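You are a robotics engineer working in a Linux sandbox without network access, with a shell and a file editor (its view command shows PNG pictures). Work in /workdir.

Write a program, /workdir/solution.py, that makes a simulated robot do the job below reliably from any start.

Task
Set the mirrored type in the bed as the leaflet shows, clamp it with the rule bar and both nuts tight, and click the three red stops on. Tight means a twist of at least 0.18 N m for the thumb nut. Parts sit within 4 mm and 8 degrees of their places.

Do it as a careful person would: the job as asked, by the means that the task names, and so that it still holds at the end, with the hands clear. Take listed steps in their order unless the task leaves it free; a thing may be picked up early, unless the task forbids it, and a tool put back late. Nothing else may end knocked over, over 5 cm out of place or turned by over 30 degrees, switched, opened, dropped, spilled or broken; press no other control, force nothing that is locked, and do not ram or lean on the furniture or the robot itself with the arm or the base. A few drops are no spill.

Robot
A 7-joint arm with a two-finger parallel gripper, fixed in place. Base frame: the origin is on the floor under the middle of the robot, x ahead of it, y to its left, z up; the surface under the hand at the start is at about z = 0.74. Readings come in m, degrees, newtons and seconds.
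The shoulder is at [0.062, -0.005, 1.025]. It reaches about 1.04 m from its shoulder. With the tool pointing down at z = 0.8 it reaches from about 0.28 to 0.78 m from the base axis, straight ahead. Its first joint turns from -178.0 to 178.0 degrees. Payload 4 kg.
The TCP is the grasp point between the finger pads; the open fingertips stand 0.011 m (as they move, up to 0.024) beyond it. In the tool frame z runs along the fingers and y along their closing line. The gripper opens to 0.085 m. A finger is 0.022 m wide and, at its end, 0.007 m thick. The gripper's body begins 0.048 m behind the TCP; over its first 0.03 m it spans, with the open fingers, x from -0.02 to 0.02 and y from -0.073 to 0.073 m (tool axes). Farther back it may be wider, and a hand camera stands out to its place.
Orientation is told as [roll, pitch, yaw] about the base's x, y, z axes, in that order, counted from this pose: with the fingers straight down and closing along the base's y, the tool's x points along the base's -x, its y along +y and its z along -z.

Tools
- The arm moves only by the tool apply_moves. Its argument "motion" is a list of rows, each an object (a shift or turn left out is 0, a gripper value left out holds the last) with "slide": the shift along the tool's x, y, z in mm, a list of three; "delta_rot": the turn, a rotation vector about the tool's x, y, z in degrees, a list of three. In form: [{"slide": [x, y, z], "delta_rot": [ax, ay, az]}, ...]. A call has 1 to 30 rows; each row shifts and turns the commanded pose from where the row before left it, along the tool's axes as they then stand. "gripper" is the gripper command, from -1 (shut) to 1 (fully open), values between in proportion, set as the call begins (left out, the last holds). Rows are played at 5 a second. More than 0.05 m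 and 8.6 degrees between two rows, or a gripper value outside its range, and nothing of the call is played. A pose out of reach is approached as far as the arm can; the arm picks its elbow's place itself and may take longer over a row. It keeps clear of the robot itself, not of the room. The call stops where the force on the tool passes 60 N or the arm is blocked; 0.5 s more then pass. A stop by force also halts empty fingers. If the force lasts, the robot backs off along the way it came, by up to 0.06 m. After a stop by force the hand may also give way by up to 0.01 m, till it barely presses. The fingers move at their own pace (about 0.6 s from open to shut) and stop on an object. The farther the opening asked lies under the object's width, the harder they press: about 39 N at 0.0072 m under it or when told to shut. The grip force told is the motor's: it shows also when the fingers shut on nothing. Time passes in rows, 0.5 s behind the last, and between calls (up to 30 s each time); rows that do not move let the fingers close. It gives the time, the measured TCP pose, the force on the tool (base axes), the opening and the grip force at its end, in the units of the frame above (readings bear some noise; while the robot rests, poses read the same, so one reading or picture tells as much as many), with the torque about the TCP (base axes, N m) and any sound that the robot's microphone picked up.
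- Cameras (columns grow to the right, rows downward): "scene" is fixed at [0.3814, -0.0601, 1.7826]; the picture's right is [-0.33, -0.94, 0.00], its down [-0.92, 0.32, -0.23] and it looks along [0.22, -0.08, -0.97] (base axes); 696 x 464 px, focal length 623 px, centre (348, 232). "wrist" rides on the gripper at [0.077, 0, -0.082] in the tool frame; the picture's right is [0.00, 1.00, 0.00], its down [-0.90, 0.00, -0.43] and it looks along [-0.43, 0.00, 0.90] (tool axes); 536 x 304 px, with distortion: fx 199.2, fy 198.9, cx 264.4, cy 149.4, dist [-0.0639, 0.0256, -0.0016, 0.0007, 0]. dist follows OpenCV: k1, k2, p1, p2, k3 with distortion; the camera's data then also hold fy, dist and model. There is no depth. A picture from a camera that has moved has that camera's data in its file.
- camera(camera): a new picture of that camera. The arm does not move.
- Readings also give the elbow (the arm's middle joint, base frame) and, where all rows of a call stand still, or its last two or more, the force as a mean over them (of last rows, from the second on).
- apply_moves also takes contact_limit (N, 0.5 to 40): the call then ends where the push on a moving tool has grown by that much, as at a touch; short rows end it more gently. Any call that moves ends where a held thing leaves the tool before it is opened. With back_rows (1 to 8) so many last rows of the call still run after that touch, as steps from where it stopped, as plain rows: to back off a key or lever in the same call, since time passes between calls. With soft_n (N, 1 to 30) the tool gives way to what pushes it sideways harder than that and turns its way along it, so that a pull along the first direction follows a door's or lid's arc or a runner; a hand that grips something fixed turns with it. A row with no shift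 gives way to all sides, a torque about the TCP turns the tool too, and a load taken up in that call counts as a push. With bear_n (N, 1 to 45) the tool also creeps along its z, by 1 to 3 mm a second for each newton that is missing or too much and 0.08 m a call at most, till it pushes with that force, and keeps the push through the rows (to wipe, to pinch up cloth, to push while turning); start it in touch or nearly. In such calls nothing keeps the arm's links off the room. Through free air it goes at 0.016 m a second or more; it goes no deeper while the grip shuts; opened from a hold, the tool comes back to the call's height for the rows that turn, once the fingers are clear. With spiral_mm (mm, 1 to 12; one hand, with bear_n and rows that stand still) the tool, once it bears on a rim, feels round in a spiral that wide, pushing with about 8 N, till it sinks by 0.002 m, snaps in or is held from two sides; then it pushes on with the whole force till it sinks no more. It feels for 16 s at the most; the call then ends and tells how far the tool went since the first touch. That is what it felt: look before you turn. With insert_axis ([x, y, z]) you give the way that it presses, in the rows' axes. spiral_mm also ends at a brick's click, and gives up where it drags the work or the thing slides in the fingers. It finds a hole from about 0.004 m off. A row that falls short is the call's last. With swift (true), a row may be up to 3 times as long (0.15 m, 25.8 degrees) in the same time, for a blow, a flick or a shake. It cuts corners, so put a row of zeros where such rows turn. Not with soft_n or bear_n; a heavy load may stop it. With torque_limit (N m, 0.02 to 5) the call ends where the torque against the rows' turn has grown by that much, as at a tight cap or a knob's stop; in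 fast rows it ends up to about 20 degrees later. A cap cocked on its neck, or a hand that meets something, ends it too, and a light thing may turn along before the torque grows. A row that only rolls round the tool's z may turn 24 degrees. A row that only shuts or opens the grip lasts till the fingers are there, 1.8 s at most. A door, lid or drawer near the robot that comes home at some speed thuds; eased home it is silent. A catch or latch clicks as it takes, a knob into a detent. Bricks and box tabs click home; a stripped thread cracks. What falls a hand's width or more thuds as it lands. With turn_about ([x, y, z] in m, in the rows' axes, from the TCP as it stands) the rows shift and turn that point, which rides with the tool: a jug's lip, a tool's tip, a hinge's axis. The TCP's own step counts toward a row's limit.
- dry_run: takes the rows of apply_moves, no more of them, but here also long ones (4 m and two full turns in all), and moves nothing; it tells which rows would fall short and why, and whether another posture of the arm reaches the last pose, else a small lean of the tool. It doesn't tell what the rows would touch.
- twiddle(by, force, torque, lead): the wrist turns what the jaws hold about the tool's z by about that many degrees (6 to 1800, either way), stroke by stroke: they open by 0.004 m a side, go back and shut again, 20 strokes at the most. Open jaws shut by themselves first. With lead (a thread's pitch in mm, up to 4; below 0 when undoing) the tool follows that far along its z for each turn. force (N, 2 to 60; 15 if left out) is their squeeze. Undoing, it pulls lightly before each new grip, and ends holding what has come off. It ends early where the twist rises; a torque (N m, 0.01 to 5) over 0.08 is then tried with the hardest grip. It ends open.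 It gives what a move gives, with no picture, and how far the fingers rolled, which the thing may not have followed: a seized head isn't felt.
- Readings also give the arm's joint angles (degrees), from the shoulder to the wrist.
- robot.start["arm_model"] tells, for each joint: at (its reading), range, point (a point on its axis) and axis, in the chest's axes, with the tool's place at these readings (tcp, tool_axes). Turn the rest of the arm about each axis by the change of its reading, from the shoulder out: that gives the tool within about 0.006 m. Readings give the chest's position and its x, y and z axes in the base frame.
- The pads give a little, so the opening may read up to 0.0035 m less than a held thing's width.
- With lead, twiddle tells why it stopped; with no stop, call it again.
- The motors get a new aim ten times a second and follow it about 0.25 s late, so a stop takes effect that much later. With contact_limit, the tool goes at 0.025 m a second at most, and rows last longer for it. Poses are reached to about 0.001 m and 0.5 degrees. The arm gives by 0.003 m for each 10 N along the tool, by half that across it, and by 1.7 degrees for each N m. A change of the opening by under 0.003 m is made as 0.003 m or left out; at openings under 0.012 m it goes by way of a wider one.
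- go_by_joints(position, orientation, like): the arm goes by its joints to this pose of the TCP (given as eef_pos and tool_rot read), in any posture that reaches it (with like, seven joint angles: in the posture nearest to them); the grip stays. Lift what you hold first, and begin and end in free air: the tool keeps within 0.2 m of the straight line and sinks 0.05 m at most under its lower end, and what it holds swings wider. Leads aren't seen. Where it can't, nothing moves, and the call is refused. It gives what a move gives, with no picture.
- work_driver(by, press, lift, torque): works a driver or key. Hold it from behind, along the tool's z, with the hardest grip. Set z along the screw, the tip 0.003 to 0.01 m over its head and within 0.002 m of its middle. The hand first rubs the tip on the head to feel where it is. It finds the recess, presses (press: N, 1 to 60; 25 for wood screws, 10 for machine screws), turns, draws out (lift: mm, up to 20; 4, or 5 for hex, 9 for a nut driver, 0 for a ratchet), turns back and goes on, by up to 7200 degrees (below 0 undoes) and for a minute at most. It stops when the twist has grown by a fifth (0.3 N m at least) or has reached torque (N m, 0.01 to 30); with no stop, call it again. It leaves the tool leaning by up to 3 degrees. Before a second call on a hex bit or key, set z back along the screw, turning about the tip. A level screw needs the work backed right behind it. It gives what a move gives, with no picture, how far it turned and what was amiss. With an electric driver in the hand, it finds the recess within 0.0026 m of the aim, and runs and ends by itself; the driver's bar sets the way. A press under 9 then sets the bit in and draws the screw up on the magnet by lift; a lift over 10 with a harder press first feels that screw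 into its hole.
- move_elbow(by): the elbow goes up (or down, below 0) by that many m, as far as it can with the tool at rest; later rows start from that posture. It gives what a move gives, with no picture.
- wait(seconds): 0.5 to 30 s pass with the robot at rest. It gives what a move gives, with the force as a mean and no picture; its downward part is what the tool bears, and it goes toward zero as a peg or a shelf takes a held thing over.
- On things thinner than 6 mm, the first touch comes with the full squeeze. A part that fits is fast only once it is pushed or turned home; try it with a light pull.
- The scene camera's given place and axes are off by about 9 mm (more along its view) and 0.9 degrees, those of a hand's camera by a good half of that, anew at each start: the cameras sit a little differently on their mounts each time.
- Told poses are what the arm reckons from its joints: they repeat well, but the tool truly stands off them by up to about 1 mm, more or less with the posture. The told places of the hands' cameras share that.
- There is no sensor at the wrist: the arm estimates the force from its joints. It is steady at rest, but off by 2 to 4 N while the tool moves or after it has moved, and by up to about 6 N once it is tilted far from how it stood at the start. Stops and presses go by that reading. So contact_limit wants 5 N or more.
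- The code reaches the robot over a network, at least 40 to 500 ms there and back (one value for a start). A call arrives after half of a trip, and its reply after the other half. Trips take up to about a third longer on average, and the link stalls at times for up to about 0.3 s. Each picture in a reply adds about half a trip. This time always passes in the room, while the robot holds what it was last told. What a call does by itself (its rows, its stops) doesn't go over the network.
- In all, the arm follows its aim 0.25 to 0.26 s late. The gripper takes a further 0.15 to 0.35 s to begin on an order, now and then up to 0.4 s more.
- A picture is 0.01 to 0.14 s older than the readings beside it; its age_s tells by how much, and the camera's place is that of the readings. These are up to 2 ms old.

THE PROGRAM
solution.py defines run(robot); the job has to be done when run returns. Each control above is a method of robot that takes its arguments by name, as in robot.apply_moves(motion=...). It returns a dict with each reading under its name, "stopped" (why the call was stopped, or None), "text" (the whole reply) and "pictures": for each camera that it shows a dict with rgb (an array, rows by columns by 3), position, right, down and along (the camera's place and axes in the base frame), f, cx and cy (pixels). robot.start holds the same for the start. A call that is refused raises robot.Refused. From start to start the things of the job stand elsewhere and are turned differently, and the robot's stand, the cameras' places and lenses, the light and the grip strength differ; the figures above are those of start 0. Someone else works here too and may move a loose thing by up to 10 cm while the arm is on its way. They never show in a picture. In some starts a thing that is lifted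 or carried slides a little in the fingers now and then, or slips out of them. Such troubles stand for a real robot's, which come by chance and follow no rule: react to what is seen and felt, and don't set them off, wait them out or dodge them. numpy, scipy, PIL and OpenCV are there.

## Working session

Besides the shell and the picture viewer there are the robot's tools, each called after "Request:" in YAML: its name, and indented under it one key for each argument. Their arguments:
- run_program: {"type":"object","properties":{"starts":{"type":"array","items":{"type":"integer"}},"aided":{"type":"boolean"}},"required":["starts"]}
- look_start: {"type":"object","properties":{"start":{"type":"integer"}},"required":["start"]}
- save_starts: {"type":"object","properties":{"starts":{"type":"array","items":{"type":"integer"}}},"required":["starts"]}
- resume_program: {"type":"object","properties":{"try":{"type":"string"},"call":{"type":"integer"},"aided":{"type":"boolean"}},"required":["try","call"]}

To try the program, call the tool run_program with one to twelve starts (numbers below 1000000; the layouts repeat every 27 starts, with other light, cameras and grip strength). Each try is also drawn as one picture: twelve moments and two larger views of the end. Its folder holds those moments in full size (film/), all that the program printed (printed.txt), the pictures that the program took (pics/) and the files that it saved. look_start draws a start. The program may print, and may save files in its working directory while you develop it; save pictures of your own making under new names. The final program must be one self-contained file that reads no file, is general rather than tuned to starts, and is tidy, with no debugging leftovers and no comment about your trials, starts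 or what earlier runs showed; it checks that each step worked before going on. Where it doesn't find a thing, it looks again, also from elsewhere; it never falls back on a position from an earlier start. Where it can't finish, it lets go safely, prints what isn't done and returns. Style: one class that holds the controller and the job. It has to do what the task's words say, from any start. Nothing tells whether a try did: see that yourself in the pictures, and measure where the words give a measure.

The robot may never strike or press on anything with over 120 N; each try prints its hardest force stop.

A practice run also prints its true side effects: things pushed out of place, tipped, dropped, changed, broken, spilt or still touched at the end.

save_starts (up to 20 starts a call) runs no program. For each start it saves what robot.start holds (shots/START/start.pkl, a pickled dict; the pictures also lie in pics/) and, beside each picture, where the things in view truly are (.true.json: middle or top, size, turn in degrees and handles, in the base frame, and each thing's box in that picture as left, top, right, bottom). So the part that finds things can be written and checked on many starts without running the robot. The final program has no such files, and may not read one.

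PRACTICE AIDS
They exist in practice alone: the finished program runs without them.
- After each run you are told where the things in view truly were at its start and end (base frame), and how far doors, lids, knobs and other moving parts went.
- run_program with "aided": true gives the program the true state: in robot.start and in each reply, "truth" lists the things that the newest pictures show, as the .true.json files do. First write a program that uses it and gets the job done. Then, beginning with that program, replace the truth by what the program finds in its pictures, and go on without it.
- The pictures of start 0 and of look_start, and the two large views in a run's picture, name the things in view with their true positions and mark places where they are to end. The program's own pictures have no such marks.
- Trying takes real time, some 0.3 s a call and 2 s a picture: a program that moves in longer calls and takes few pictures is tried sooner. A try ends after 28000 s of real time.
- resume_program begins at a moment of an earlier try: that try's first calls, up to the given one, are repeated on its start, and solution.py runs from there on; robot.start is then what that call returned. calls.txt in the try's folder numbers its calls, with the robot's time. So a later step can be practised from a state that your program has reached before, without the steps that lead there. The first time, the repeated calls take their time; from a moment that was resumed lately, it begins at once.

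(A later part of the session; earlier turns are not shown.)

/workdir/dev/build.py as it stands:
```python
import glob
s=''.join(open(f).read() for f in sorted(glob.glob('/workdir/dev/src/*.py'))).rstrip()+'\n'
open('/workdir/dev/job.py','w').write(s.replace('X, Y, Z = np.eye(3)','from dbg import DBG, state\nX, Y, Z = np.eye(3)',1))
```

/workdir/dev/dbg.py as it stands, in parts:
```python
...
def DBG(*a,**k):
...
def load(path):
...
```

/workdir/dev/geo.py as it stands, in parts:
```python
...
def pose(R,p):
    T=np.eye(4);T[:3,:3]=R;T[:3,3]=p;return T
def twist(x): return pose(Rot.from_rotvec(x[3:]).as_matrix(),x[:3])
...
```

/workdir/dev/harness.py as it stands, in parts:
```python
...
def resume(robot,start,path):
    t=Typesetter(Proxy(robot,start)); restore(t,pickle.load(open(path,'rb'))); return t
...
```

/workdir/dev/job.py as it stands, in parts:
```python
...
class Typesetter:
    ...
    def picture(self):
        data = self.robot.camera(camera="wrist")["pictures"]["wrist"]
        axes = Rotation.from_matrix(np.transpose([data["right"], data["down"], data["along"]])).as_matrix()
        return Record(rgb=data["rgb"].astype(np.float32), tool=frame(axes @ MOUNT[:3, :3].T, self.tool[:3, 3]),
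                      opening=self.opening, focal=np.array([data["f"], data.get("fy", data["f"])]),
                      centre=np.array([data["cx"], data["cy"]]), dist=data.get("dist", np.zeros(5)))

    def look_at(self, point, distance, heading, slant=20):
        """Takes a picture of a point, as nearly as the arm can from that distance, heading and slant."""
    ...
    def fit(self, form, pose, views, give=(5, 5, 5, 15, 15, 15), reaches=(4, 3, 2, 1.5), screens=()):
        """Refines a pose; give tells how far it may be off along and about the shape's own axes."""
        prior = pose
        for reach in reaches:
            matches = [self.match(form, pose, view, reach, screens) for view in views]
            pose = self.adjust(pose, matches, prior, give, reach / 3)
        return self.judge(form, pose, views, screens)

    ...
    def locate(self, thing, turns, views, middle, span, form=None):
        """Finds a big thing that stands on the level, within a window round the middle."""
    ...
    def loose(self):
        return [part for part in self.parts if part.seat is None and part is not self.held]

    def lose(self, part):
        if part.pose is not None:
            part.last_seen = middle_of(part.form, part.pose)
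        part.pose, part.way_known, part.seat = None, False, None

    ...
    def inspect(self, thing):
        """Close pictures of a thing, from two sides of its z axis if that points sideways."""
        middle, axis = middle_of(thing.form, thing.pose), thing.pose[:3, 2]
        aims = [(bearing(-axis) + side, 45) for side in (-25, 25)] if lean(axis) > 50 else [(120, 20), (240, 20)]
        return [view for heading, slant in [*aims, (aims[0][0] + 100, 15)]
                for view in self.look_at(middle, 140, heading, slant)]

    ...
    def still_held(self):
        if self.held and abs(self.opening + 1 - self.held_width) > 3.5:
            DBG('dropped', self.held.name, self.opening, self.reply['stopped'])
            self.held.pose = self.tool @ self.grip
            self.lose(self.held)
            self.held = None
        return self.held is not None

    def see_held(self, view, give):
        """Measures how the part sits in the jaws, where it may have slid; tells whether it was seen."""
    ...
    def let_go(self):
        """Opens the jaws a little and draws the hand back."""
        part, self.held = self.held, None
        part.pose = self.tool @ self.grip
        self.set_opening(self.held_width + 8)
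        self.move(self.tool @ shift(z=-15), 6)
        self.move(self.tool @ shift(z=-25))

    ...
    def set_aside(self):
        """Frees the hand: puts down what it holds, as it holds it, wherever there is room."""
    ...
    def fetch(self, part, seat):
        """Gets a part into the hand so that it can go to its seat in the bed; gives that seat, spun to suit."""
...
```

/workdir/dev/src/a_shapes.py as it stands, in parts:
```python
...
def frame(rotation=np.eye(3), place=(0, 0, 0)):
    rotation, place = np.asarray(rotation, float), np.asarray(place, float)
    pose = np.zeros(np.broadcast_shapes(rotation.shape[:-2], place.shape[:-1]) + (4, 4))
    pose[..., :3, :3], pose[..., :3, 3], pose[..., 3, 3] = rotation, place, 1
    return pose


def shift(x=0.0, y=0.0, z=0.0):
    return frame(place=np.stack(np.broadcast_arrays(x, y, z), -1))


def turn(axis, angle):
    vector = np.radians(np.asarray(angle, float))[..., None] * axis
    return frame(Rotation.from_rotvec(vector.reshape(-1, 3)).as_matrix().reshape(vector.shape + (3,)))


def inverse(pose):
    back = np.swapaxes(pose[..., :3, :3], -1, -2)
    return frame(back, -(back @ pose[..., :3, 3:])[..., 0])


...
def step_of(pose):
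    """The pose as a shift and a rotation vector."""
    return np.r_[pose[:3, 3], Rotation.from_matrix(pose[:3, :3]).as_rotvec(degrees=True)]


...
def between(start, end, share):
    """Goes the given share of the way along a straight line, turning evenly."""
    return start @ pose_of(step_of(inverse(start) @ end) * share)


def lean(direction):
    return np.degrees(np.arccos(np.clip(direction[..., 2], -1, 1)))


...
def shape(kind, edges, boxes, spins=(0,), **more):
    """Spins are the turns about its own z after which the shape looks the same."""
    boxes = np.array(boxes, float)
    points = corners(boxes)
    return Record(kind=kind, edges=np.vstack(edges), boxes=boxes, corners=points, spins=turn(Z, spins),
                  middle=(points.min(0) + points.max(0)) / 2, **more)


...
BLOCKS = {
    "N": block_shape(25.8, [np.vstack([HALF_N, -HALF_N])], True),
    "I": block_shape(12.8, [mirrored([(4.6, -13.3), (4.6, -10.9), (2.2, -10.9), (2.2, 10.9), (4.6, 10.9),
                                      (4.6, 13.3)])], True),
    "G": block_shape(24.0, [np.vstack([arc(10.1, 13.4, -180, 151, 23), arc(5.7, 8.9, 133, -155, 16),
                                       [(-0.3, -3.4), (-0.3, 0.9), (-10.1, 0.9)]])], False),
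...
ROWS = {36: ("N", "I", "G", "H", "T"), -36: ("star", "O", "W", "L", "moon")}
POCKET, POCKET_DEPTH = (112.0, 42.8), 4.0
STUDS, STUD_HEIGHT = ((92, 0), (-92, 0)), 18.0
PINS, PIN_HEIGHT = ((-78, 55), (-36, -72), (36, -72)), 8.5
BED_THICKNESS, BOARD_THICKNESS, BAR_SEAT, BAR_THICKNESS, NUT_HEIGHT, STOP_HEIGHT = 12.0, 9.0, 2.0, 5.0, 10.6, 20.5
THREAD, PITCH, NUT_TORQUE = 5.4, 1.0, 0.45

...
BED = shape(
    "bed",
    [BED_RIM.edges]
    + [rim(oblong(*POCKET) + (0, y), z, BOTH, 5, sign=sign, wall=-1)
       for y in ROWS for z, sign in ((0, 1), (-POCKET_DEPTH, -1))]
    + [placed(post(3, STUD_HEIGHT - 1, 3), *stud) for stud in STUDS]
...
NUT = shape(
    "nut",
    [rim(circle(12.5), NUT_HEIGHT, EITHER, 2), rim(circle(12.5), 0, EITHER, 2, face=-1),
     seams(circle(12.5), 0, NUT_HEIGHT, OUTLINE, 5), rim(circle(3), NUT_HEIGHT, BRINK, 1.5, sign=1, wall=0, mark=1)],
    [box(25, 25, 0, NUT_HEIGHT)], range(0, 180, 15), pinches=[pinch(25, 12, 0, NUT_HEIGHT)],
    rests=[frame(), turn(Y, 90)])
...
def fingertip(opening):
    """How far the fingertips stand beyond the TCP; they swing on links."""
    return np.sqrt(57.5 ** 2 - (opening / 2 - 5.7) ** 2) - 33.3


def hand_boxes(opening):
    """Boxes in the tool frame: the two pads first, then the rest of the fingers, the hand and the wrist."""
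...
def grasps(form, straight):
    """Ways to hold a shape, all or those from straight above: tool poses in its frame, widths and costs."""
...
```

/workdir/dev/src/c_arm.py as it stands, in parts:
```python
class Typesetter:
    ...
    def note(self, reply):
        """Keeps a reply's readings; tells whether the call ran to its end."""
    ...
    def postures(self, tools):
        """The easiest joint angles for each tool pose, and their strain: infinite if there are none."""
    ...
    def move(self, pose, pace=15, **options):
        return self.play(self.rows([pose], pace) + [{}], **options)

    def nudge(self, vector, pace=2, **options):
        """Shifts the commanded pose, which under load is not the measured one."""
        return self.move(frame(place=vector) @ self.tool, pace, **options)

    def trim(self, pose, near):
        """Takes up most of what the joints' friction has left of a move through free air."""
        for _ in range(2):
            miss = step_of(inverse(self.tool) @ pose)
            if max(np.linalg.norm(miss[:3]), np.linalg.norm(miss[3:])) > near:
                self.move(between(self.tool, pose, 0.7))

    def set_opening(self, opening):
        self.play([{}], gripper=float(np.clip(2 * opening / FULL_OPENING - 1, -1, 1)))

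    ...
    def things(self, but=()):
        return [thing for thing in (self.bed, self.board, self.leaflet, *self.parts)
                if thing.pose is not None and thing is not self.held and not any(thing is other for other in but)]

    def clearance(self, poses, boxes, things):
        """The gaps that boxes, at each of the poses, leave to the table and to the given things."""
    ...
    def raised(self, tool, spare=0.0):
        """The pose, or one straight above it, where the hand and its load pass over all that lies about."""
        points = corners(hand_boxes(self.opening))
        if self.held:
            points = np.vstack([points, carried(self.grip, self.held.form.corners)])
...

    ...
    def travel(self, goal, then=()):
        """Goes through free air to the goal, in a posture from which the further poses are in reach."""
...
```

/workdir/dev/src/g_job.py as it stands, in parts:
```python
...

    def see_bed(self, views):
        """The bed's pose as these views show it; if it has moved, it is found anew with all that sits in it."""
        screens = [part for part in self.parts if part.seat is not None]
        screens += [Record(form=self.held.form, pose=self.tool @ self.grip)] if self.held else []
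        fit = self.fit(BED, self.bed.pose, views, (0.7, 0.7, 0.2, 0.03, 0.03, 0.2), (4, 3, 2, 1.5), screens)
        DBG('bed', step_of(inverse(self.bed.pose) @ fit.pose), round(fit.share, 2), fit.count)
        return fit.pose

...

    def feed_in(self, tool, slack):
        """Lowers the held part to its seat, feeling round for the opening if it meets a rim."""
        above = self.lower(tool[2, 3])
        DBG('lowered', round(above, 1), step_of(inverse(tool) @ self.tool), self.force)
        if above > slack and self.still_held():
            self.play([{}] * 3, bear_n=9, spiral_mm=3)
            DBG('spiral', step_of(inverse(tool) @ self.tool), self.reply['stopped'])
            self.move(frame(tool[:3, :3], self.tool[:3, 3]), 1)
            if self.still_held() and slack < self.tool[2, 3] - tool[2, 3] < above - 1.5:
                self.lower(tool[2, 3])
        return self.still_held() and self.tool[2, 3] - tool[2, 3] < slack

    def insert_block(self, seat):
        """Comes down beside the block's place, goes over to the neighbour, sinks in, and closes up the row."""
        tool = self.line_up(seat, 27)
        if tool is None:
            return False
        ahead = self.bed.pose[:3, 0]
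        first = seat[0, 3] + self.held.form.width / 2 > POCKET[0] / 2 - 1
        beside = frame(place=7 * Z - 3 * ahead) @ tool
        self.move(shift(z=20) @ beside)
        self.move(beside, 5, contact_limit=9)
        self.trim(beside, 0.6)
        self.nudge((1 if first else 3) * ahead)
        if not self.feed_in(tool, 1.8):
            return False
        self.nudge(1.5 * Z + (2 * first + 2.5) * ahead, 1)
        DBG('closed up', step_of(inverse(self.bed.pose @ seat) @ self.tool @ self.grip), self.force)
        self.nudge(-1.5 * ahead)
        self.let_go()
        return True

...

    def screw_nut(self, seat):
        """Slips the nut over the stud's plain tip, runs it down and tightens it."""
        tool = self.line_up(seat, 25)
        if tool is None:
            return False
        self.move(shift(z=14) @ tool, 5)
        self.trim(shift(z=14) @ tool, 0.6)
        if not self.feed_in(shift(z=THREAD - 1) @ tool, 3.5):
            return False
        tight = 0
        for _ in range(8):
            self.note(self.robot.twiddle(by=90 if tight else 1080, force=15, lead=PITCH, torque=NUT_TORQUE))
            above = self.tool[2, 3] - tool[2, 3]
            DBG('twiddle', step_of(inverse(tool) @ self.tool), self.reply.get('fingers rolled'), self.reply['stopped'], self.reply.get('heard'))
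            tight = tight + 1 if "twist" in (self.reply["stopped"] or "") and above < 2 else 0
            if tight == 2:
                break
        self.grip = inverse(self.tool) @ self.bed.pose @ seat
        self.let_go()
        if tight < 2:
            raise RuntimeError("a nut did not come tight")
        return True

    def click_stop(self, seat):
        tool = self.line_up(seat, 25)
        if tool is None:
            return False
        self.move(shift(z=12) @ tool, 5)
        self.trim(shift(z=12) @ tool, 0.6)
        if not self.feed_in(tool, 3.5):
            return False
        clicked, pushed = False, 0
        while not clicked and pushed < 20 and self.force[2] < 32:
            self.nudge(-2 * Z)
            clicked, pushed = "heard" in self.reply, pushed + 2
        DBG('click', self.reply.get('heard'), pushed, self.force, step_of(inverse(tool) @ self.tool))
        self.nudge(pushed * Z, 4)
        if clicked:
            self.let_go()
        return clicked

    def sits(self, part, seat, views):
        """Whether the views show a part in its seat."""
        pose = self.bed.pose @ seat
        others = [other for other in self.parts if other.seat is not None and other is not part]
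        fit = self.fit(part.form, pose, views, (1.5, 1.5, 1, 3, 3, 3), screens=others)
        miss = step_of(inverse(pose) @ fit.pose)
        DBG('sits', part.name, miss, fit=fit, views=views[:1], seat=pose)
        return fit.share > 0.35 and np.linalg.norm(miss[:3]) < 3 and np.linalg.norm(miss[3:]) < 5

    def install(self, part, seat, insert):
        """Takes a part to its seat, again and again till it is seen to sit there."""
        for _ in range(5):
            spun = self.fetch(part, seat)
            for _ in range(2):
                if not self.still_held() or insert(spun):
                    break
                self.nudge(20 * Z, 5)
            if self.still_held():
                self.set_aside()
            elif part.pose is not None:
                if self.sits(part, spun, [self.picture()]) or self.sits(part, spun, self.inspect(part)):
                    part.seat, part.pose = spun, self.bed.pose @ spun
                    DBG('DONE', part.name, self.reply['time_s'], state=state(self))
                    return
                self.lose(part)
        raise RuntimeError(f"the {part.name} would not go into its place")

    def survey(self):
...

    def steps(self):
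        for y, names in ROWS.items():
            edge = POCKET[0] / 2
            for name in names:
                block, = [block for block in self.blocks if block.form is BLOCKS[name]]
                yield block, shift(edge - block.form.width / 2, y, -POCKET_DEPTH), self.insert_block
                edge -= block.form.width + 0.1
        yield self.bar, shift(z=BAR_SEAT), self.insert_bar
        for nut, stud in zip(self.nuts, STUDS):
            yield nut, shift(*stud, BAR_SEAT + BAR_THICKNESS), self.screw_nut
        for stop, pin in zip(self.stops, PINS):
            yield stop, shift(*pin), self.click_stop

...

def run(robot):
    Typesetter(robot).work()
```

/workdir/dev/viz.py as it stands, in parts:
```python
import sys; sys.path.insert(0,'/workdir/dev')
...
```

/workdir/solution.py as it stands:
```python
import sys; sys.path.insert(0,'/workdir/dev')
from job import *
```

```bash
cd /workdir/runs; d=$(ls -d 0* | tail -1); grep -v '^peak\|^locate' $d/dbg.txt | cut -c1-150 | head -150
```

```text
calib 7 [552.75 -75.   760.63  -0.1    0.07 -89.83] [ 2.66  1.54  4.22 -0.38 -0.39 -0.39] [(np.float64(0.69), np.float64(0.02)), (np.float64(0.82), np
leaflet [ 802.8 -160.5  744.8   -3.1  -59.7   -5.6] 0.89 270 [592.87 -75.21 748.62   0.     0.     0.04]
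sweep
bar bar [699.6 -50.8 765.2] y88 t0 p19.5 s0.81 m0.88 n1169
doubt G [ 673.2 -427.7  751.2] y-119 t90 p11.5 s0.75 m0.73 n514 h[0.25 0.67] | O [ 673.4 -427.2  749.9] y59 t92 p10.8 s0.71 m0.72 n532 h[0.25 0.67] | 
survey 129.1
hover N [-0.16 -0.34 -0.47  0.06 -0.26 -0.2 ] 5.4 N [658.  128.  758.8] y85 t1 p6.6 s0.74 m0.81 n162
closed [ 0.63 -0.54 -0.26  0.19 -0.07  0.16] 32.0 32
held [-0.3   0.23  0.14 -0.02 -0.41 -0.03] N [ 587.9 -117.9  793.9] y-90 t0 p5.5 s0.68 m0.59 n142
bed [ 0.01  0.17 -0.01  0.   -0.    0.06] 0.77 278
lowered 0.5 [ 1.72  0.2  -0.52 -0.08 -0.18  0.16] [ 0.  -1.   0.7]
closed up [ 0.19  0.36  1.33  0.08  0.12 -0.1 ] [-0.8  3.3 -0.6]
sits N [-0.34  0.3   0.25  0.06  0.51 -0.1 ] N [ 589.2 -117.7  767.3] y-90 t0 p6.5 s0.73 m0.81 n168
DONE N 172.2
hover I [ 0.55 -0.33 -0.19  0.48 -0.17 -0.05] 3.3 I [513.1 200.2 759. ] y90 t1 p6.1 s0.78 m0.81 n111
closed [-0.39 -0.48 -0.01  0.44 -0.16  0.02] 32.0 32
held [-0.32 -0.4  -0.2   0.12 -1.17 -0.01] I [590.  -97.8 792.7] y91 t1 p3.9 s0.63 m0.58 n86
bed [-0.09  0.49 -0.02  0.   -0.01  0.01] 0.73 231
lowered 0.0 [ 0.8  -0.17 -0.03 -0.09 -0.2  -0.1 ] [-0.2  0.6 -0.6]
closed up [-0.41 -0.53  0.7   0.01  0.01  0.11] [-0.2  3.6 -1. ]
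sits I [ 0.15 -0.58  0.16  0.1  -0.02  0.32] I [589.4 -98.4 767.2] y90 t0 p5.8 s0.75 m0.75 n114
DONE I 202.1
regrasp G (np.float64(4.4), 42, np.float64(17.0), array([ 403., -369.,  752.]), np.float64(90.0))
hover G [ 0.23  0.26  0.39  0.19 -2.07  0.  ] 0 G [ 673.3 -428.3  751.5] y-111 t88 p3.7 s0.63 m0.00 n73
closed [ 0.32 -0.68 -0.3  -0.15  0.2  -0.3 ] 42.8 42
held [-0.21 -0.47  0.67 -0.43  1.03 -5.64] G [ 397.9 -358.9  781. ] y22 t91 p4.3 s0.69 m0.00 n71
put -0.4 [0.7 0.9 1.5]
regrasp G (np.float64(3.5), 32, np.float64(30.0), array([ 398., -360.,  740.]), np.float64(0.0))
hover G [ 0.47  0.01 -0.27  1.13  0.65  0.1 ] 0 G [ 398.5 -360.4  751. ] y-70 t91 p7.1 s0.79 m0.90 n151
closed [ 0.08 -0.24 -0.49  0.2   0.    0.17] 32.0 32
held [-0.07 -0.38 -0.11  0.3   0.71  0.08] G [ 398.3 -360.1  779.9] y40 t1 p4.7 s0.65 m0.69 n115
put 0.2 [ 0.3 -0.7  2.4]
hover G [-0.56  0.03  0.08 -0.32 -0.05  0.35] 5.3 G [ 397.6 -360.3  750.2] y40 t0 p6.5 s0.75 m0.89 n151
closed [ 0.3  -0.59 -0.3   0.1   0.1   0.1 ] 32.0 32
held [ 0.07 -0.26  0.1   0.05  0.25 -0.02] G [587.5 -80.2 793.3] y-90 t0 p6.1 s0.75 m0.77 n128
bed [ 0.49 -0.23  0.03  0.    0.    0.02] 0.71 237
lowered -0.0 [-0.52 -0.45  0.04 -0.15  0.33  0.42] [-1.  -0.5  0.9]
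closed up [ 0.52  0.06  0.69 -0.25 -0.13 -0.3 ] [-1.6  2.  -1.1]
sits G [ 0.31 -0.05  0.62 -0.65 -0.71 -0.08] G [588.8 -80.3 767.7] y-90 t1 p6.5 s0.79 m0.84 n125
DONE G 297.1
hover H [ 0.26  0.16 -1.21  0.38 -1.08 -0.11] 5.4 H [547.7 258.1 754.8] y36 t15 p7.7 s0.83 m0.89 n160
closed [ 0.36  0.05  0.21 -0.02  0.06  0.13] 32.0 32
held [-0.18  0.27  0.6   0.04  0.42 -0.11] H [589.9 -54.7 794.5] y91 t1 p6.6 s0.78 m0.78 n136
bed [ 0.37 -0.26  0.04  0.    0.   -0.02] 0.67 234
lowered 0.1 [-0.66 -0.68 -0.14 -0.24  0.11 -0.33] [-0.6 -0.2  2.5]
closed up [-0.47  0.54  0.08  0.34 -0.1   0.42] [0.4 3.6 0.9]
sits H [-1.01  0.21  0.32 -0.4   0.54  0.04] H [588.4 -56.4 767.4] y90 t1 p6.7 s0.79 m0.89 n133
DONE H 330.6
hover T [-0.01  0.01 -0.12 -0.91  0.45  0.31] 4.7 T [564.7 129.6 759.2] y-166 t1 p6.6 s0.79 m0.88 n129
closed [0.29 0.27 0.27 0.05 0.05 0.16] 32.0 32
held [-0.26  0.4  -0.18 -0.11  1.06 -0.02] T [589.5 -31.4 795.2] y-90 t1 p5.2 s0.74 m0.68 n95
bed [-0.02  0.6  -0.03  0.   -0.01  0.02] 0.67 212
lowered 0.1 [ 0.5  -0.08 -0.16  0.1  -0.22  0.01] [-0.2 -1.1  2.6]
closed up [ 0.57  0.3   1.02  0.   -0.02  0.01] [ 1.4  1.3 -0.8]
sits T [-1.01  0.38  0.52  0.73  3.02  0.55] T [588.9 -31.5 767.5] y-89 t3 p6.6 s0.79 m0.87 n129
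DONE T 361.7
regrasp star (np.float64(0.9), 32, np.float64(15.0), array([563., 135., 749.]), np.float64(0.0))
hover star [-0.81  0.75 -0.15 -0.16  1.13 -0.07] 3.3 star [795.7  93.2 749.7] y166 t1 p5.1 s0.71 m0.71 n99
closed [ 0.19  0.01 -0.16 -0.05 -0.21 -0.25] 32.0 32
held [ 0.14  0.4  -1.12 -0.03  0.72  0.02] star [563.4 134.5 788.3] y-60 t1 p5.0 s0.79 m0.71 n67
put -0.7 [-0.8 -1.3  0.7]
hover star [-0.05 -0.64 -0.12  0.16 -0.24  0.43] 4.3 star [562.4 134.8 759. ] y-60 t0 p6.3 s0.83 m0.75 n99
closed [0.31 0.43 0.19 0.1  0.   0.1 ] 32.0 32
held [-0.58 -0.26 -0.21  0.14 -0.02  0.09] star [ 516.  -122.8  793.4] y-90 t0 p4.3 s0.70 m0.71 n71
bed [ 0.35 -0.4   0.04 -0.    0.01  0.01] 0.76 208
lowered -0.1 [-2.17 -0.21  0.14 -0.05  0.2  -0.  ] [0.4 0.7 1.4]
closed up [ 0.18 -0.12  0.4  -0.06  0.2   0.02] [-0.2  5.8 -1.8]
sits star [-0.35 -0.09 -0.12  0.24  1.36  0.29] star [ 516.8 -123.1  767.1] y-90 t1 p4.4 s0.65 m0.72 n99
DONE star 424.6
hover O [-0.18  0.56 -0.11  0.63  0.23 -0.66] 3.1 O [446.5 148.6 756.3] y55 t16 p6.9 s0.77 m0.90 n155
closed [-0.49 -0.04 -0.51  0.08 -0.14  0.16] 32.0 32
held [ 0.51 -0.36  0.07  0.12 -0.94  0.  ] O [ 517.4 -101.   794.1] y90 t1 p6.3 s0.77 m0.73 n123
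bed [ 0.17  0.24 -0.1  -0.   -0.    0.04] 0.7 205
lowered 0.3 [ 0.35  0.4  -0.28  0.4  -0.14 -0.09] [ 0.7 -0.1  1.4]
closed up [-0.34 -0.52  0.76  0.41 -0.16  0.12] [-0.2  2.7 -0.1]
sits O [ 0.06 -0.2   0.11 -0.03 -0.85 -0.08] O [ 517.  -101.7  767.3] y90 t1 p7.3 s0.80 m0.88 n155
DONE O 458.8
hover W [ 0.48  0.27 -0.27  0.22 -0.01 -0.3 ] 3.5 W [714.  269.9 750. ] y-69 t0 p7.4 s0.76 m0.76 n192
closed [-0.06 -0.49  0.15 -0.21  0.3  -0.06] 32.0 32
held [-0.04 -0.23 -0.28  0.1   0.5   0.04] W [515.3 -70.4 794.7] y-90 t0 p5.3 s0.64 m0.54 n166
bed [ 0.59 -0.3  -0.05 -0.    0.   -0.01] 0.76 119
lowered 0.3 [ 0.21  0.27 -0.26 -0.09 -0.01 -0.37] [-0.1  2.   2.3]
closed up [ 1.14 -0.58  0.72 -0.2   0.12  0.37] [-0.4  3.   0.1]
sits W [ 1.54 -0.02  0.46  1.32  0.39 -0.26] W [516.5 -72.6 767.7] y-90 t1 p5.9 s0.68 m0.66 n167
DONE W 492.6
regrasp L (np.float64(2.1), 19.0, np.float64(10.0), array([503., 150., 749.]), np.float64(0.0))
hover L [-0.75 -0.69  0.1   0.88  0.55  1.16] 3.1 L [736.4 190.9 756.7] y88 t21 p6.0 s0.81 m0.88 n94
closed [ 1.13  0.39 -0.72  0.01 -0.09 -0.02] 19.2 19.0
held [-0.25  0.65 -0.05  2.06 -0.81  0.54] L [502.2 150.6 788.8] y1 t2 p4.0 s0.64 m0.61 n84
put -0.0 [-0.2 -0.6  2.8]
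hover L [ 0.19  0.16 -0.39  0.5  -0.29 -0.11] 4.0 L [503.6 149.8 758.7] y-0 t1 p6.8 s0.85 m0.86 n110
closed [-0.21 -0.23  0.09  0.1  -0.3  -0.1 ] 32.0 32
held [ 0.54 -0.28 -0.14  0.05 -0.76 -0.04] L [516.5 -45.  794.1] y-90 t1 p5.6 s0.75 m0.70 n107
bed [ 0.66  0.04 -0.12 -0.    0.   -0.01] 0.79 148
lowered -0.3 [ 0.06 -0.06  0.25  0.16  0.04 -0.2 ] [-1.   0.6  4.8]
closed up [ 1.12 -0.01 -0.09 -0.04  0.16  0.19] [-0.7  3.9  1.8]
sits L [ 1.19 -0.13  0.08  0.36 -0.41  0.02] L [516.5 -45.5 767.3] y-90 t0 p5.0 s0.72 m0.85 n96
DONE L 549.7
hover moon [-0.34 -0.35 -0.55 -0.03 -0.13  0.52] 2.6 moon [612.  219.5 758.6] y81 t1 p4.6 s0.69 m0.80 n91
closed [-0.18 -0.26  0.13  0.02  0.22  0.  ] 32.0 32
held [-0.01 -0.3  -0.2   0.02 -0.05 -0.09] moon [515.7 -27.6 794.6] y-90 t0 p5.5 s0.77 m0.77 n91
bed [ 0.7   0.03  0.03 -0.    0.   -0.02] 0.76 176
lowered 3.3 [-0.43 -0.92 -3.34  0.33 -0.07  0.05] [0.  0.6 0.5]
spiral [-0.73  0.87  0.37  0.83  1.03 -0.86] stopped in row 3: it sank and bears again, or is held from two sides; the commanded pose is now the measu
closed up [ 0.87 -0.62  0.75  0.02  0.17  0.03] [ 2.9  1.4 -1.6]
sits moon [ 0.75 -0.32  0.13  1.09 -0.18 -1.5 ] moon [516.1 -28.6 767.3] y-91 t1 p4.4 s0.68 m0.81 n81
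DONE moon 600.1
hover rule bar [-0.52 -0.17 -0.12  0.35  0.23  0.09] 0 bar [699.8 -51.3 765.1] y88 t0 p8.8 s0.88 m0.87 n177
closed [-0.38 -0.02  0.13 -0.2   0.22 -0.19] 4.8 5
held [ 0.17  0.28 -0.22 -0.04 -0.22  0.05] bar [552.7 -75.3 799.2] y-90 t0 p6.4 s0.80 m0.79 n120
bed [ 0.48  0.34 -0.14  0.   -0.    0.04] 0.79 110
lowered 0.2 [-0.    0.85 -0.21  0.43  0.01  0.06] [0.1 0.1 0.1]
held [-0.01  0.03 -0.11  0.02  0.02  0.  ] bar [553.8 -75.5 771.1] y-90 t1 p6.2 s0.78 m0.74 n120
sits rule bar [ 0.58  1.02 -0.19  0.11 -0.06  0.01] bar [553.8 -75.6 770.9] y-90 t0 p7.5 s0.80 m0.80 n169
DONE rule bar 631.7
hover first nut [-0.43 -0.28  0.53  0.04  0.34  0.31] 0 nut [ 509.4 -415.7  745.9] y-61 t0 p5.7 s0.82 m0.71 n80
closed [-0.42  0.29  0.63  0.22 -0.16  0.22] 23.1 25
held [ 0.18  0.18 -0.24 -0.01  0.11  0.  ] nut [ 552.9 -166.7  798.4] y60 t0 p3.9 s0.68 m0.56 n59
bed [ 0.68 -0.47  0.02  0.    0.    0.04] 0.76 158
lowered 1.4 [ 0.02  0.03 -1.42 -0.01 -0.16  0.11] [-2.  -1.   4.9]
twiddle [  0.33   0.77  -4.11   0.46  -0.51 100.21] 820.0 None None
twiddle [  0.17   0.29  -1.92   1.12   0.28 100.11] 900.0 None None
twiddle [  0.14   0.64  -0.21  -0.16   0.6  -41.99] 798.0 the twist at the wrist rose to the torque asked for None
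twiddle [  0.44   0.36  -0.52  -0.09   0.54 -35.69] 2.0 the twist at the wrist rose to the torque asked for None
sits first nut [-1.42  0.08 -0.84 -0.4   0.32  0.35] nut [ 552.3 -168.1  772.1] y61 t1 p2.9 s0.56 m0.01 n62
DONE first nut 890.4
hover second nut [0.15 0.22 0.13 0.28 0.24 0.17] 0 nut [ 629.  -423.8  745.4] y-1 t0 p5.2 s0.77 m0.68 n79
closed [ 0.62 -0.31 -0.48  0.07  0.   -0.04] 25.2 25
held [-0.28 -0.28 -0.12  0.04  0.09  0.  ] nut [552.3  16.9 797.1] y0 t0 p5.1 s0.76 m0.65 n80
bed [ 1.18  0.07 -0.01  0.    0.   -0.11] 0.67 125
lowered 1.4 [ 0.15  0.03 -1.42  0.16  0.02 -0.04] [-1.1 -0.1  5.3]
twiddle [  -0.65    0.34   -4.92   -0.93    0.05 -174.54] 541.0 the twist at the wrist rose to the torque asked for None
twiddle [-0.25  0.74 -5.12  0.07  0.68 53.26] 43.0 the twist at the wrist rose to the torque asked for None
twiddle [-0.35  0.44 -5.22 -0.01  0.87 50.76] 55.0 the twist at the wrist rose to the torque asked for None
twiddle [-0.25  0.54 -5.22 -0.12  0.82 53.36] 1.0 the twist at the wrist rose to the torque asked for None
twiddle [-0.95 -0.46 -5.72 -0.19  0.78 50.56] 48.0 the twist at the wrist rose to the torque asked for None
twiddle [-1.15 -0.76 -5.72 -0.16  0.68 52.86] 1.0 the twist at the wrist rose to the torque asked for None
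twiddle [-0.75 -0.16 -5.72 -0.42  0.78 50.66] 49.0 the twist at the wrist rose to the torque asked for None
twiddle [-0.95 -0.56 -5.72 -0.4   0.68 53.66] 1.0 the twist at the wrist rose to the torque asked for None
```

```bash
cd /workdir/runs; grep -n -B3 twiddle 014_start0/calls.txt | tail -16; ls 014_start0/film; cat 014_start0/film.png >/dev/null; python -c "
import cv2; im=cv2.imread('014_start0/film.png'); print(im.shape); h=im.shape[0]; cv2.imwrite('/workdir/dev/a.png',im[h*55//100:])"
```

```text
462:462 720.2 s twiddle
463:463 791.2 s twiddle
464:464 875.0 s twiddle
465:465 886.4 s twiddle
--
483-483 914.0 s camera
484-484 915.5 s apply_moves
485-485 917.1 s apply_moves
486:486 962.7 s twiddle
487:487 986.2 s twiddle
488:488 1000.8 s twiddle
489:489 1012.1 s twiddle
490:490 1027.0 s twiddle
491:491 1038.5 s twiddle
492:492 1053.7 s twiddle
493:493 1065.0 s twiddle
00_0s.png
01_24s.png
02_64s.png
03_92s.png
04_160s.png
05_201s.png
06_281s.png
07_348s.png
08_483s.png
09_596s.png
10_963s.png
11_1070s.png
(1000, 1280, 3)
```

View /workdir/dev/a.png

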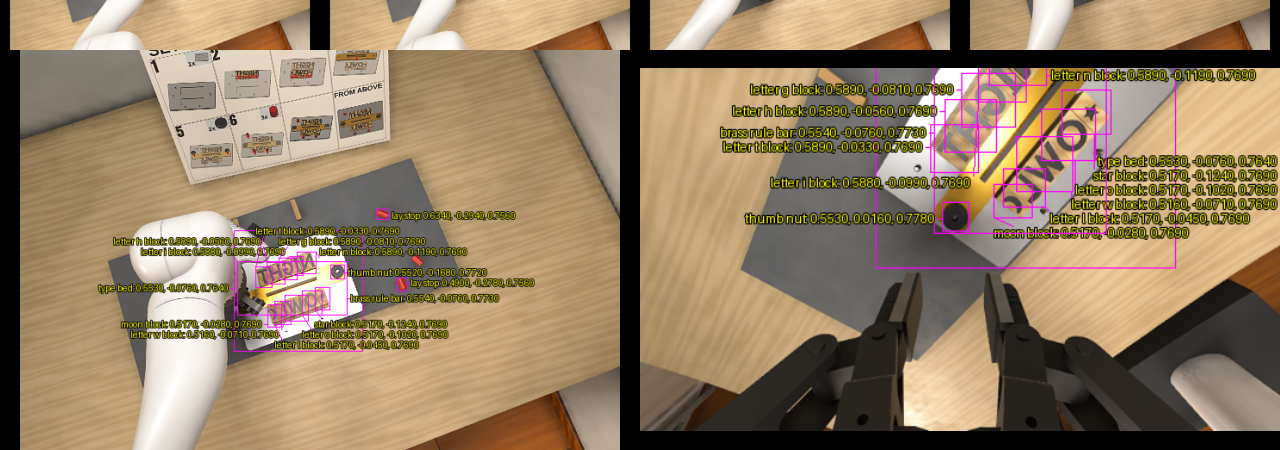

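```bash
cd /workdir/dev
python - <<'E'
p='/workdir/dev/src/g_job.py'; s=open(p).read()
a=s.index('    def see_bed'); b=s.index('    def feed_in')
s=s[:a]+'''    def seated(self):
        return [part for part in self.parts if part.seat is not None]

    def move_bed(self, pose):
        self.bed.pose = pose
        for part in self.seated():
            part.pose = pose @ part.seat

    def find_bed(self):
        """Finds the bed anew, with all that sits in it, after it has been moved."""
        middle = self.bed.pose[:3, 3]
        views = [view for heading in (90, 180, 270) for view in self.look_at(middle, 300, heading)]
        moved = Record(form=BED)
        if not views or not self.locate(moved, turn(Z, np.arange(-60, 61, 2)) @ frame(self.bed.pose[:3, :3]), views, middle, (130, 130)):
            raise RuntimeError("the bed was lost from sight")
        self.move_bed(moved.pose)
        self.move_bed(self.fit(BED, moved.pose, views, (2, 2, 0.5, 0.2, 0.2, 1), screens=self.seated()).pose)

    def line_up(self, seat, height):
        """Brings the held part over its seat and looks at both; gives the tool's pose for that seat."""
        tool = self.bed.pose @ seat @ inverse(self.grip)
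        if not self.travel(shift(z=height) @ tool, [tool]) or not self.still_held():
            return None
        view = self.picture()
        if not self.see_held(view, (3, 0.3, 0.7, 0.3, 3, 0.3)):
            return None
        screens = [*self.seated(), Record(form=self.held.form, pose=view.tool @ self.grip)]
        bed = self.fit(BED, self.bed.pose, [view], (0.7, 0.7, 0.2, 0.03, 0.03, 0.2), screens=screens)
        DBG('bed', step_of(inverse(self.bed.pose) @ bed.pose), round(bed.share, 2), bed.count)
        if bed.share < 0.45:
            return self.find_bed()
        self.move_bed(between(self.bed.pose, bed.pose, 0.4))
        tool = bed.pose @ seat @ inverse(self.grip)
        room = self.clearance(tool[None], hand_boxes(self.held_width), self.things()).min()
        return tool if room > -0.3 and lean(-tool[:3, 2]) < 8 else None

'''+s[b:]
s=s.replace('''        self.nudge(1.5 * Z + (2 * first + 2.5) * ahead, 1)
''','''        self.nudge(1.2 * Z + (max(ahead @ (tool - self.tool)[:3, 3], 0) + 1.8) * ahead, 1)
''').replace("self.nudge(-1.5 * ahead)","self.nudge(-1.2 * ahead)")
a=s.index('    def screw_nut'); b=s.index('    def click_stop')
s=s[:a]+'''    def twist(self, angle, torque):
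        """Turns the nut between the jaws; gives how far the fingers went and whether the torque was reached."""
        self.note(self.robot.twiddle(by=float(angle), force=15, lead=float(np.copysign(PITCH, angle)), torque=torque))
        DBG('twiddle', angle, torque, step_of(inverse(self.bed.pose) @ self.tool)[:3], self.reply.get('fingers rolled'), self.reply['stopped'], self.reply.get('heard'))
        return abs(self.reply.get("fingers rolled", 0)), "twist" in (self.reply["stopped"] or "")

    def start_nut(self, seat):
        """Slips the nut over the stud's tip and runs it down to just over the bar, which one tight nut would tip."""
        tool = self.line_up(seat, 25)
        if tool is None:
            return False
        self.move(shift(z=14) @ tool, 5)
        self.trim(shift(z=14) @ tool, 0.6)
        if not self.feed_in(shift(z=THREAD - 1) @ tool, 3.5):
            return False
        left = 360 * (THREAD - 0.3) / PITCH
        for _ in range(8):
            turned, stiff = self.twist(min(left, 1080), 0.3)
            left -= turned
            if left < 30 or stiff and left < 360:
                break
            if stiff:
                left += self.twist(-120, 0.5)[0]
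        self.grip = inverse(self.tool) @ self.bed.pose @ seat
        self.let_go()
        return True

    def tighten_nuts(self):
        """Tightens the nuts in turn, lightly first, till neither goes on at the full torque."""
        (ways,), firm = grasps(NUT, True), 0
        way = ways.poses[np.linalg.norm(ways.poses[:, :3, 3] - (0, 0, fingertip(ways.width) + 2.3), axis=1).argmin()]
        for visit in range(12):
            nut, torque = self.nuts[visit % 2], NUT_TORQUE / 2 if visit < 2 else NUT_TORQUE
            tools = nut.pose @ turn(Z, np.arange(0, 360, 30)) @ way
            joints, strains = self.postures(tools)
            tool = tools[(strains + abs(joints[:, 6]) / 100).argmin()]
            self.set_opening(ways.width + 14)
            if not self.travel(shift(z=30) @ tool, [tool]):
                continue
            if not self.sits(nut, nut.seat, [self.picture()]):
                self.find_bed()
                continue
            self.move(shift(z=12) @ tool)
            if self.move(tool, 4, contact_limit=9):
                turned, stiff = self.twist(540, torque)
                firm = firm + 1 if stiff and turned < 45 and torque == NUT_TORQUE else 0
            self.nudge(30 * Z, 8)
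            if firm >= 3:
                return
        raise RuntimeError("the nuts did not come tight")

'''+s[b:]
a=s.index('    def steps'); b=s.index('def run(')
s=s[:a]+'''    def set_type(self):
        for y, names in ROWS.items():
            edge = POCKET[0] / 2
            for name in names:
                block, = [block for block in self.blocks if block.form is BLOCKS[name]]
                self.install(block, shift(edge - block.form.width / 2, y, -POCKET_DEPTH), self.insert_block)
                edge -= block.form.width + 0.1

    def all_sit(self):
        """Looks the forme over from three sides; a part that is not in its seat counts as loose again."""
        views = [view for heading in (90, 180, 270) for view in self.look_at(self.bed.pose[:3, 3], 190, heading, 15)]
        bed = self.fit(BED, self.bed.pose, views, (2, 2, 0.5, 0.2, 0.2, 1), screens=self.seated())
        self.move_bed(bed.pose)
        if bed.share < 0.45:
            self.find_bed()
        amiss = [part for part in self.seated() if not self.sits(part, part.seat, views)
                 and not self.sits(part, part.seat, self.inspect(part))]
        for part in amiss:
            self.lose(part)
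        return not amiss

    def work(self):
        tight = False
        try:
            if self.bed.pose is None:
                self.survey()
            self.set_type()
            if self.bar.seat is None and not self.all_sit():
                self.set_type()
            self.install(self.bar, shift(z=BAR_SEAT), self.insert_bar)
            for nut, stud in zip(self.nuts, STUDS):
                self.install(nut, shift(*stud, BAR_SEAT + BAR_THICKNESS), self.start_nut)
            self.tighten_nuts()
            tight = True
            for stop, pin in zip(self.stops, PINS):
                self.install(stop, shift(*pin), self.click_stop)
            self.all_sit()
        except RuntimeError as trouble:
            print(f"Stopped: {trouble}.")
            if self.still_held():
                self.set_aside()
        self.move(self.raised(self.tool, 100), 30)
        undone = [f"{part.name} not in place" for part in self.loose()] + ["nuts not tight"] * (not tight)
        print("Not done: " + ", ".join(undone) if undone else "The type is set and clamped, and the stops are on.")


'''+s[b:]
s=s.replace('''        """Takes a part to its seat, again and again till it is seen to sit there."""
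        for _ in range(5):
            spun = self.fetch(part, seat)
            for _ in range(2):''','''        """Takes a part to its seat, again and again till it is seen to sit there."""
        if part.seat is not None:
            return
        for _ in range(5):
            spun = self.fetch(part, seat)
            for _ in range(3):''')
s=s.replace("others = [other for other in self.parts if other.seat is not None and other is not part]","others = [other for other in self.seated() if other is not part]")
s=s.replace("fit=fit, views=views[:1], seat=pose)","fit=fit, views=views[:1] if len(views) == 1 else [], seat=pose)")
open(p,'w').write(s)
p='/workdir/dev/src/a_shapes.py'; s=open(p).read()
s=s.replace("THREAD, PITCH, NUT_TORQUE = 5.4,","THREAD, PITCH, NUT_TORQUE = 5.6,")
open(p,'w').write(s)
E
python build.py
cat > res.py <<'E'
# usage: res.py run 'DONE name' -> writes solution.py to resume there, prints the call number
import sys,pickle
from viz import *
run,tag=sys.argv[1],sys.argv[2]
L=load('/workdir/runs/'+run)
a,k=[(a,k) for a,k in L if 'state' in k and ' '.join(map(str,a)).startswith(tag)][-1]
pickle.dump(k['state'],open('/workdir/dev/resume.pkl','wb'))
T=[x for x in a if isinstance(x,float)][-1]
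calls=[l.split() for l in open(f'/workdir/runs/{run}/calls.txt')]
print([c for c in calls if abs(float(c[1])-T)<0.06])
open('/workdir/solution.py','w').write(f"import sys; sys.path.insert(0,'/workdir/dev')\nfrom harness import *\ndef run(robot):\n    t=resume(robot,0,'/workdir/dev/resume.pkl'); t.untouched=False; t.work()\n")
E
python res.py 014_start0 'DONE rule bar'
```

```text
[['440', '631.7', 's', 'apply_moves']]
```

Request:
resume_program:
  try: "014_start0"
  call: 440

```text
start 0: the program ran to its end; ended at 1467 s after 265 calls; force stops 0; side effects: none; picture: runs/015_start0/film.png
truly, at the start (base frame, m): type bed middle [0.553, -0.075, 0.764], turned -90.0 degrees; letter n block middle [0.658, 0.128, 0.761], turned -95.0 degrees; letter i block middle [0.513, 0.2, 0.761], turned -90.0 degrees; letter g block middle [0.673, -0.429, 0.752], turned 68.0 degrees; letter h block middle [0.548, 0.259, 0.757], turned -144.0 degrees; letter t block middle [0.565, 0.13, 0.761], turned -166.0 degrees; star block middle [0.796, 0.093, 0.752], turned 166.0 degrees; letter o block middle [0.447, 0.149, 0.758], turned 55.0 degrees; letter w block middle [0.714, 0.27, 0.752], turned -69.0 degrees; letter l block middle [0.736, 0.191, 0.758], turned 87.0 degrees; moon block middle [0.612, 0.22, 0.761], turned 80.0 degrees; brass rule bar middle [0.7, -0.051, 0.766], turned 88.0 degrees; thumb nut middle [0.51, -0.415, 0.745], turned 35.0 degrees; thumb nut middle [0.629, -0.424, 0.745], turned -3.0 degrees; lay stop middle [0.634, -0.294, 0.756], turned 135.0 degrees; lay stop middle [0.489, -0.278, 0.756], turned 88.0 degrees
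truly, at the end (base frame, m): type bed middle [0.553, -0.076, 0.764], turned -90.0 degrees; letter n block middle [0.589, -0.119, 0.768], turned -90.0 degrees; letter i block middle [0.589, -0.1, 0.768], turned -90.0 degrees; letter g block middle [0.59, -0.081, 0.768], turned -90.0 degrees; letter h block middle [0.589, -0.057, 0.768], turned 90.0 degrees; letter t block middle [0.589, -0.033, 0.769], turned -90.0 degrees; star block middle [0.518, -0.124, 0.768], turned -90.0 degrees; letter o block middle [0.517, -0.102, 0.768], turned 90.0 degrees; letter w block middle [0.517, -0.072, 0.768], turned -90.0 degrees; letter l block middle [0.518, -0.045, 0.769], turned -90.0 degrees; moon block middle [0.518, -0.029, 0.769], turned -90.0 degrees; brass rule bar middle [0.554, -0.076, 0.771], turned -90.0 degrees; thumb nut middle [0.553, -0.168, 0.773], turned -126.0 degrees; thumb nut middle [0.554, 0.016, 0.773], turned -85.0 degrees; lay stop middle [0.481, -0.112, 0.772], turned -123.0 degrees; lay stop middle [0.609, 0.002, 0.772], turned -167.0 degrees
The type is set and clamped, and the stops are on.
```

```bash
cd /workdir/runs; d=$(ls -d 0* | tail -1); grep -v '^peak\|^locate\|^hover\|^closed \[' $d/dbg.txt | sed 's/np.float[0-9]*//g; s/the twist at the wrist rose to the torque asked for/TORQUE/' | cut -c1-140 | head -100
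```

```text
held [ 0.39  0.22 -0.24 -0.02  0.06  0.  ] nut [ 552.9 -167.1  798. ] y60 t0 p4.0 s0.69 m0.55 n60
bed [ 0.7  -0.46  0.07  0.    0.    0.06] 0.77 152
lowered 1.4 [-0.1   0.07 -1.37  0.   -0.11 -0.07] [-1.2  0.8  5.1]
twiddle 1080 0.3 [93.14 -0.05 37.2 ] 820.0 None None
twiddle 1080 0.3 [92.13 -0.04 34.8 ] 900.0 None None
twiddle 188.0 0.3 [92.53 -0.14 34.9 ] 188.0 None None
sits first nut [-0.9   0.12  0.15  0.41 -0.07 -0.11] nut [ 552.4 -168.   773.1] y60 t0 p4.5 s0.69 m0.36 n80
DONE first nut 819.1
held [-0.43 -0.27 -0.13  0.03 -0.28  0.  ] nut [553.5  16.9 797.1] y0 t0 p5.2 s0.77 m0.66 n80
bed [ 0.95  0.9  -0.03  0.    0.   -0.02] 0.69 121
lowered 1.3 [-0.43  0.07 -1.3   0.25  0.09  0.17] [-1.4 -1.2  5.2]
twiddle 1080 0.3 [-91.74   0.51  36.99] 920.0 None None
twiddle 988.0 0.3 [-92.44   0.91  35.89] 900.0 None None
twiddle 88.0 0.3 [-91.54   0.91  36.39] 88.0 None None
sits second nut [ 0.44 -0.21  0.33  0.15  0.33  0.01] nut [553.1  16.1 773.2] y0 t0 p4.0 s0.65 m0.24 n79
DONE second nut 1002.1
sits first nut [-0.62  0.11  0.5   0.17 -0.04 -0.27] nut [ 552.9 -168.1  773.5] y60 t0 p4.4 s0.69 m0.35 n79
twiddle 540 0.225 [92.15 -0.69 33.22] 381.0 TORQUE None
sits second nut [ 0.32 -0.5   0.26  0.21  0.21 -0.04] nut [553.   15.8 773.2] y0 t0 p5.2 s0.77 m0.38 n80
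twiddle 540 0.225 [-91.44   0.41  33.29] 134.0 TORQUE None
sits first nut [-1.01  0.04 -0.17  0.14 -0.33 -0.08] nut [ 552.7 -168.5  772.8] y60 t0 p4.3 s0.69 m0.30 n71
twiddle 540 0.45 [92.35 -0.69 33.52] 132.0 TORQUE None
sits second nut [ 0.63 -0.3  -0.08  0.58 -0.08  0.11] nut [553.3  16.  772.8] y0 t1 p5.1 s0.76 m0.32 n80
twiddle 540 0.45 [-91.44   0.71  34.39] 61.0 TORQUE None
sits first nut [-1.1   0.11 -0.04  0.59 -0.27 -0.22] nut [ 552.6 -168.6  772.9] y60 t1 p4.7 s0.72 m0.35 n79
twiddle 540 0.45 [92.76  0.01 33.82] 44.0 TORQUE None
sits second nut [ 0.77 -0.79  0.01  0.42  0.02  0.02] nut [553.4  15.5 772.9] y0 t0 p5.1 s0.76 m0.33 n80
twiddle 540 0.45 [-91.54   0.71  33.69] 11.0 TORQUE None
sits first nut [-1.16 -0.14  0.11  0.17 -0.76 -0.22] nut [ 552.8 -168.8  773.1] y60 t1 p4.5 s0.70 m0.25 n79
twiddle 540 0.45 [92.75 -0.59 33.32] 44.0 TORQUE None
bore 0.5962987 -0.026477814 stop [ 490.  -277.4  755.4] y-96 t90 p5.4 s0.69 m0.00 n132
regrasp first stop ((3.7), 13.8, (60.0), array([ 398., -315.,  740.]), (0.0))
held [ 0.32 -0.44  0.4   1.05  0.85  0.23] stop [ 397.3 -316.   780.1] y-100 t1 p4.2 s0.75 m0.00 n52
put -0.2 [ 0.1 -0.5  1.9]
held [ 0.37 -0.34 -0.47  0.07 -0.68 -0.  ] stop [606.5   2.6 795.6] y-90 t1 p3.6 s0.67 m0.00 n52
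bed [ 0.56 -0.01 -0.03  0.   -0.   -0.17] 0.53 130
lowered 0.9 [ 0.04 -0.67 -0.88 -0.23 -0.05 -0.08] [ 0.  -0.6  1.8]
click snap 10 [-6.4 -1.3 17.9] [ 0.16 -0.38  0.42 -0.23  0.05 -0.08]
sits first stop [ 0.57  0.33 -0.51 -0.07 -0.08 -0.28] stop [608.1   1.7 770.2] y-90 t0 p4.9 s0.78 m0.00 n66
DONE first stop 1281.9
bore 0.026315331 0.64878887 stop [ 523.3 -323.9  755.4] y-74 t89 p6.7 s0.79 m0.00 n135
regrasp second stop ((3.7), 13.8, (31.0), array([ 503., -330.,  749.]), (0.0))
held [-0.14  0.17 -1.47 -0.87 -1.48  0.25] stop [ 503.  -330.8  787.4] y121 t2 p4.3 s0.74 m0.00 n55
put -1.3 [ 0.1 -0.2  1.9]
held [ 0.15 -0.25 -0.47  0.04 -1.56 -0.  ] stop [481.5 -40.2 794.4] y-0 t2 p4.0 s0.71 m0.00 n57
bed [-0.04  0.05 -0.17  0.    0.   -0.11] 0.79 106
lowered 1.0 [ 0.19  0.22 -0.99 -0.05  0.07 -0.19] [-1.  -0.4  4.3]
click snap 6 [-4.8 -1.  14.4] [-0.17  0.12  0.52 -0.15  0.17 -0.29]
sits second stop [ 0.2  -0.1  -0.26  0.1  -0.78 -0.03] stop [481.  -40.1 770.7] y0 t1 p5.1 s0.81 m0.00 n66
DONE second stop 1360.0
bore -0.013929486 0.56801593 stop [ 634.2 -294.4  755.3] y-27 t89 p6.5 s0.78 m0.00 n133
regrasp third stop ((5.7), 13.8, (29.0), array([ 533., -315.,  749.]), (0.0))
held [ 0.07  0.32 -1.29  0.06 -3.67  0.12] stop [ 533.5 -315.5  787.7] y-180 t4 p3.9 s0.70 m0.00 n53
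put -1.0 [ 0.  -1.1  0.6]
held [ 0.03 -0.3  -0.37  0.07 -0.69 -0.  ] stop [ 480.4 -112.   795.2] y0 t1 p3.6 s0.67 m0.00 n52
bed [ 0.14  0.03 -0.08  0.   -0.   -0.12] 0.78 80
lowered 0.4 [-0.13 -0.4  -0.42 -0.1   0.29 -0.05] [-0.2 -0.2  2. ]
click snap 8 [-3.7  0.7 15.7] [-0.21 -0.1   0.68 -0.1   0.29  0.05]
sits third stop [ 0.22  0.35 -0.56 -0.18 -0.55  0.14] stop [ 481.1 -111.6  770.4] y0 t0 p4.6 s0.74 m0.00 n66
DONE third stop 1449.5
sits N [-0.    0.3  -0.53  0.69  0.34 -0.13] N [ 589.4 -119.6  766.5] y-90 t1 p11.0 s0.76 m0.79 n448
sits I [-0.11 -0.22 -0.21 -1.34  0.53  0.63] I [ 589.2 -100.1  766.8] y90 t1 p7.4 s0.67 m0.83 n284
sits G [-0.24  0.2  -0.09  0.05  0.37 -0.32] G [589.5 -81.5 766.9] y-90 t0 p10.5 s0.76 m0.91 n398
sits H [-0.44 -0.06 -0.1  -1.1   1.15 -0.28] H [589.2 -57.3 766.9] y90 t2 p10.4 s0.75 m0.88 n420
sits T [ 0.04  0.11  0.22  1.23 -0.   -0.24] T [589.3 -33.6 767.2] y-90 t1 p9.6 s0.75 m0.91 n339
sits star [-0.03  0.12 -0.53 -0.24  0.62  0.52] star [ 517.3 -124.4  766.6] y-90 t1 p6.9 s0.70 m0.83 n213
sits O [-0.1  -0.25 -0.3  -0.46  0.09 -0.35] O [ 517.4 -102.8  766.8] y89 t0 p10.2 s0.77 m0.94 n362
sits W [-0.39  0.07 -0.18  0.33  1.4  -0.28] W [517.3 -72.  766.9] y-90 t1 p9.6 s0.68 m0.72 n482
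sits L [ 0.1   0.38 -0.23  1.25  0.02 -0.15] L [517.5 -45.6 766.9] y-90 t1 p6.7 s0.65 m0.91 n265
sits moon [ 0.16 -0.14 -0.2   0.34 -0.42 -0.59] moon [517.2 -29.1 766.9] y-91 t1 p7.2 s0.72 m0.89 n213
sits rule bar [-0.01  0.75 -0.27  0.15  0.1  -0.04] bar [554.  -76.3 770.8] y-90 t0 p12.8 s0.84 m0.90 n444
sits first nut [ 0.2   0.11 -0.04 -0.71  0.41 -0.5 ] nut [ 553.  -168.   772.9] y59 t1 p6.7 s0.73 m0.12 n177
sits second nut [-0.    0.09 -0.04  0.22  0.09  0.17] nut [553.6  15.7 772.8] y0 t0 p8.1 s0.80 m0.32 n193
sits first stop [-0.08 -0.11 -0.03 -0.12 -0.16  0.2 ] stop [608.4   1.6 770.7] y-90 t0 p8.2 s0.86 m0.00 n162
sits second stop [ 0.01  0.24 -0.07 -0.38 -0.54 -0.02] stop [481.3 -39.8 770.8] y-0 t1 p7.5 s0.85 m0.00 n135
sits third stop [-0.15  0.06 -0.6  -0.42 -0.75 -0.68] stop [ 480.9 -112.   770.3] y-1 t1 p7.3 s0.80 m0.00 n158
```

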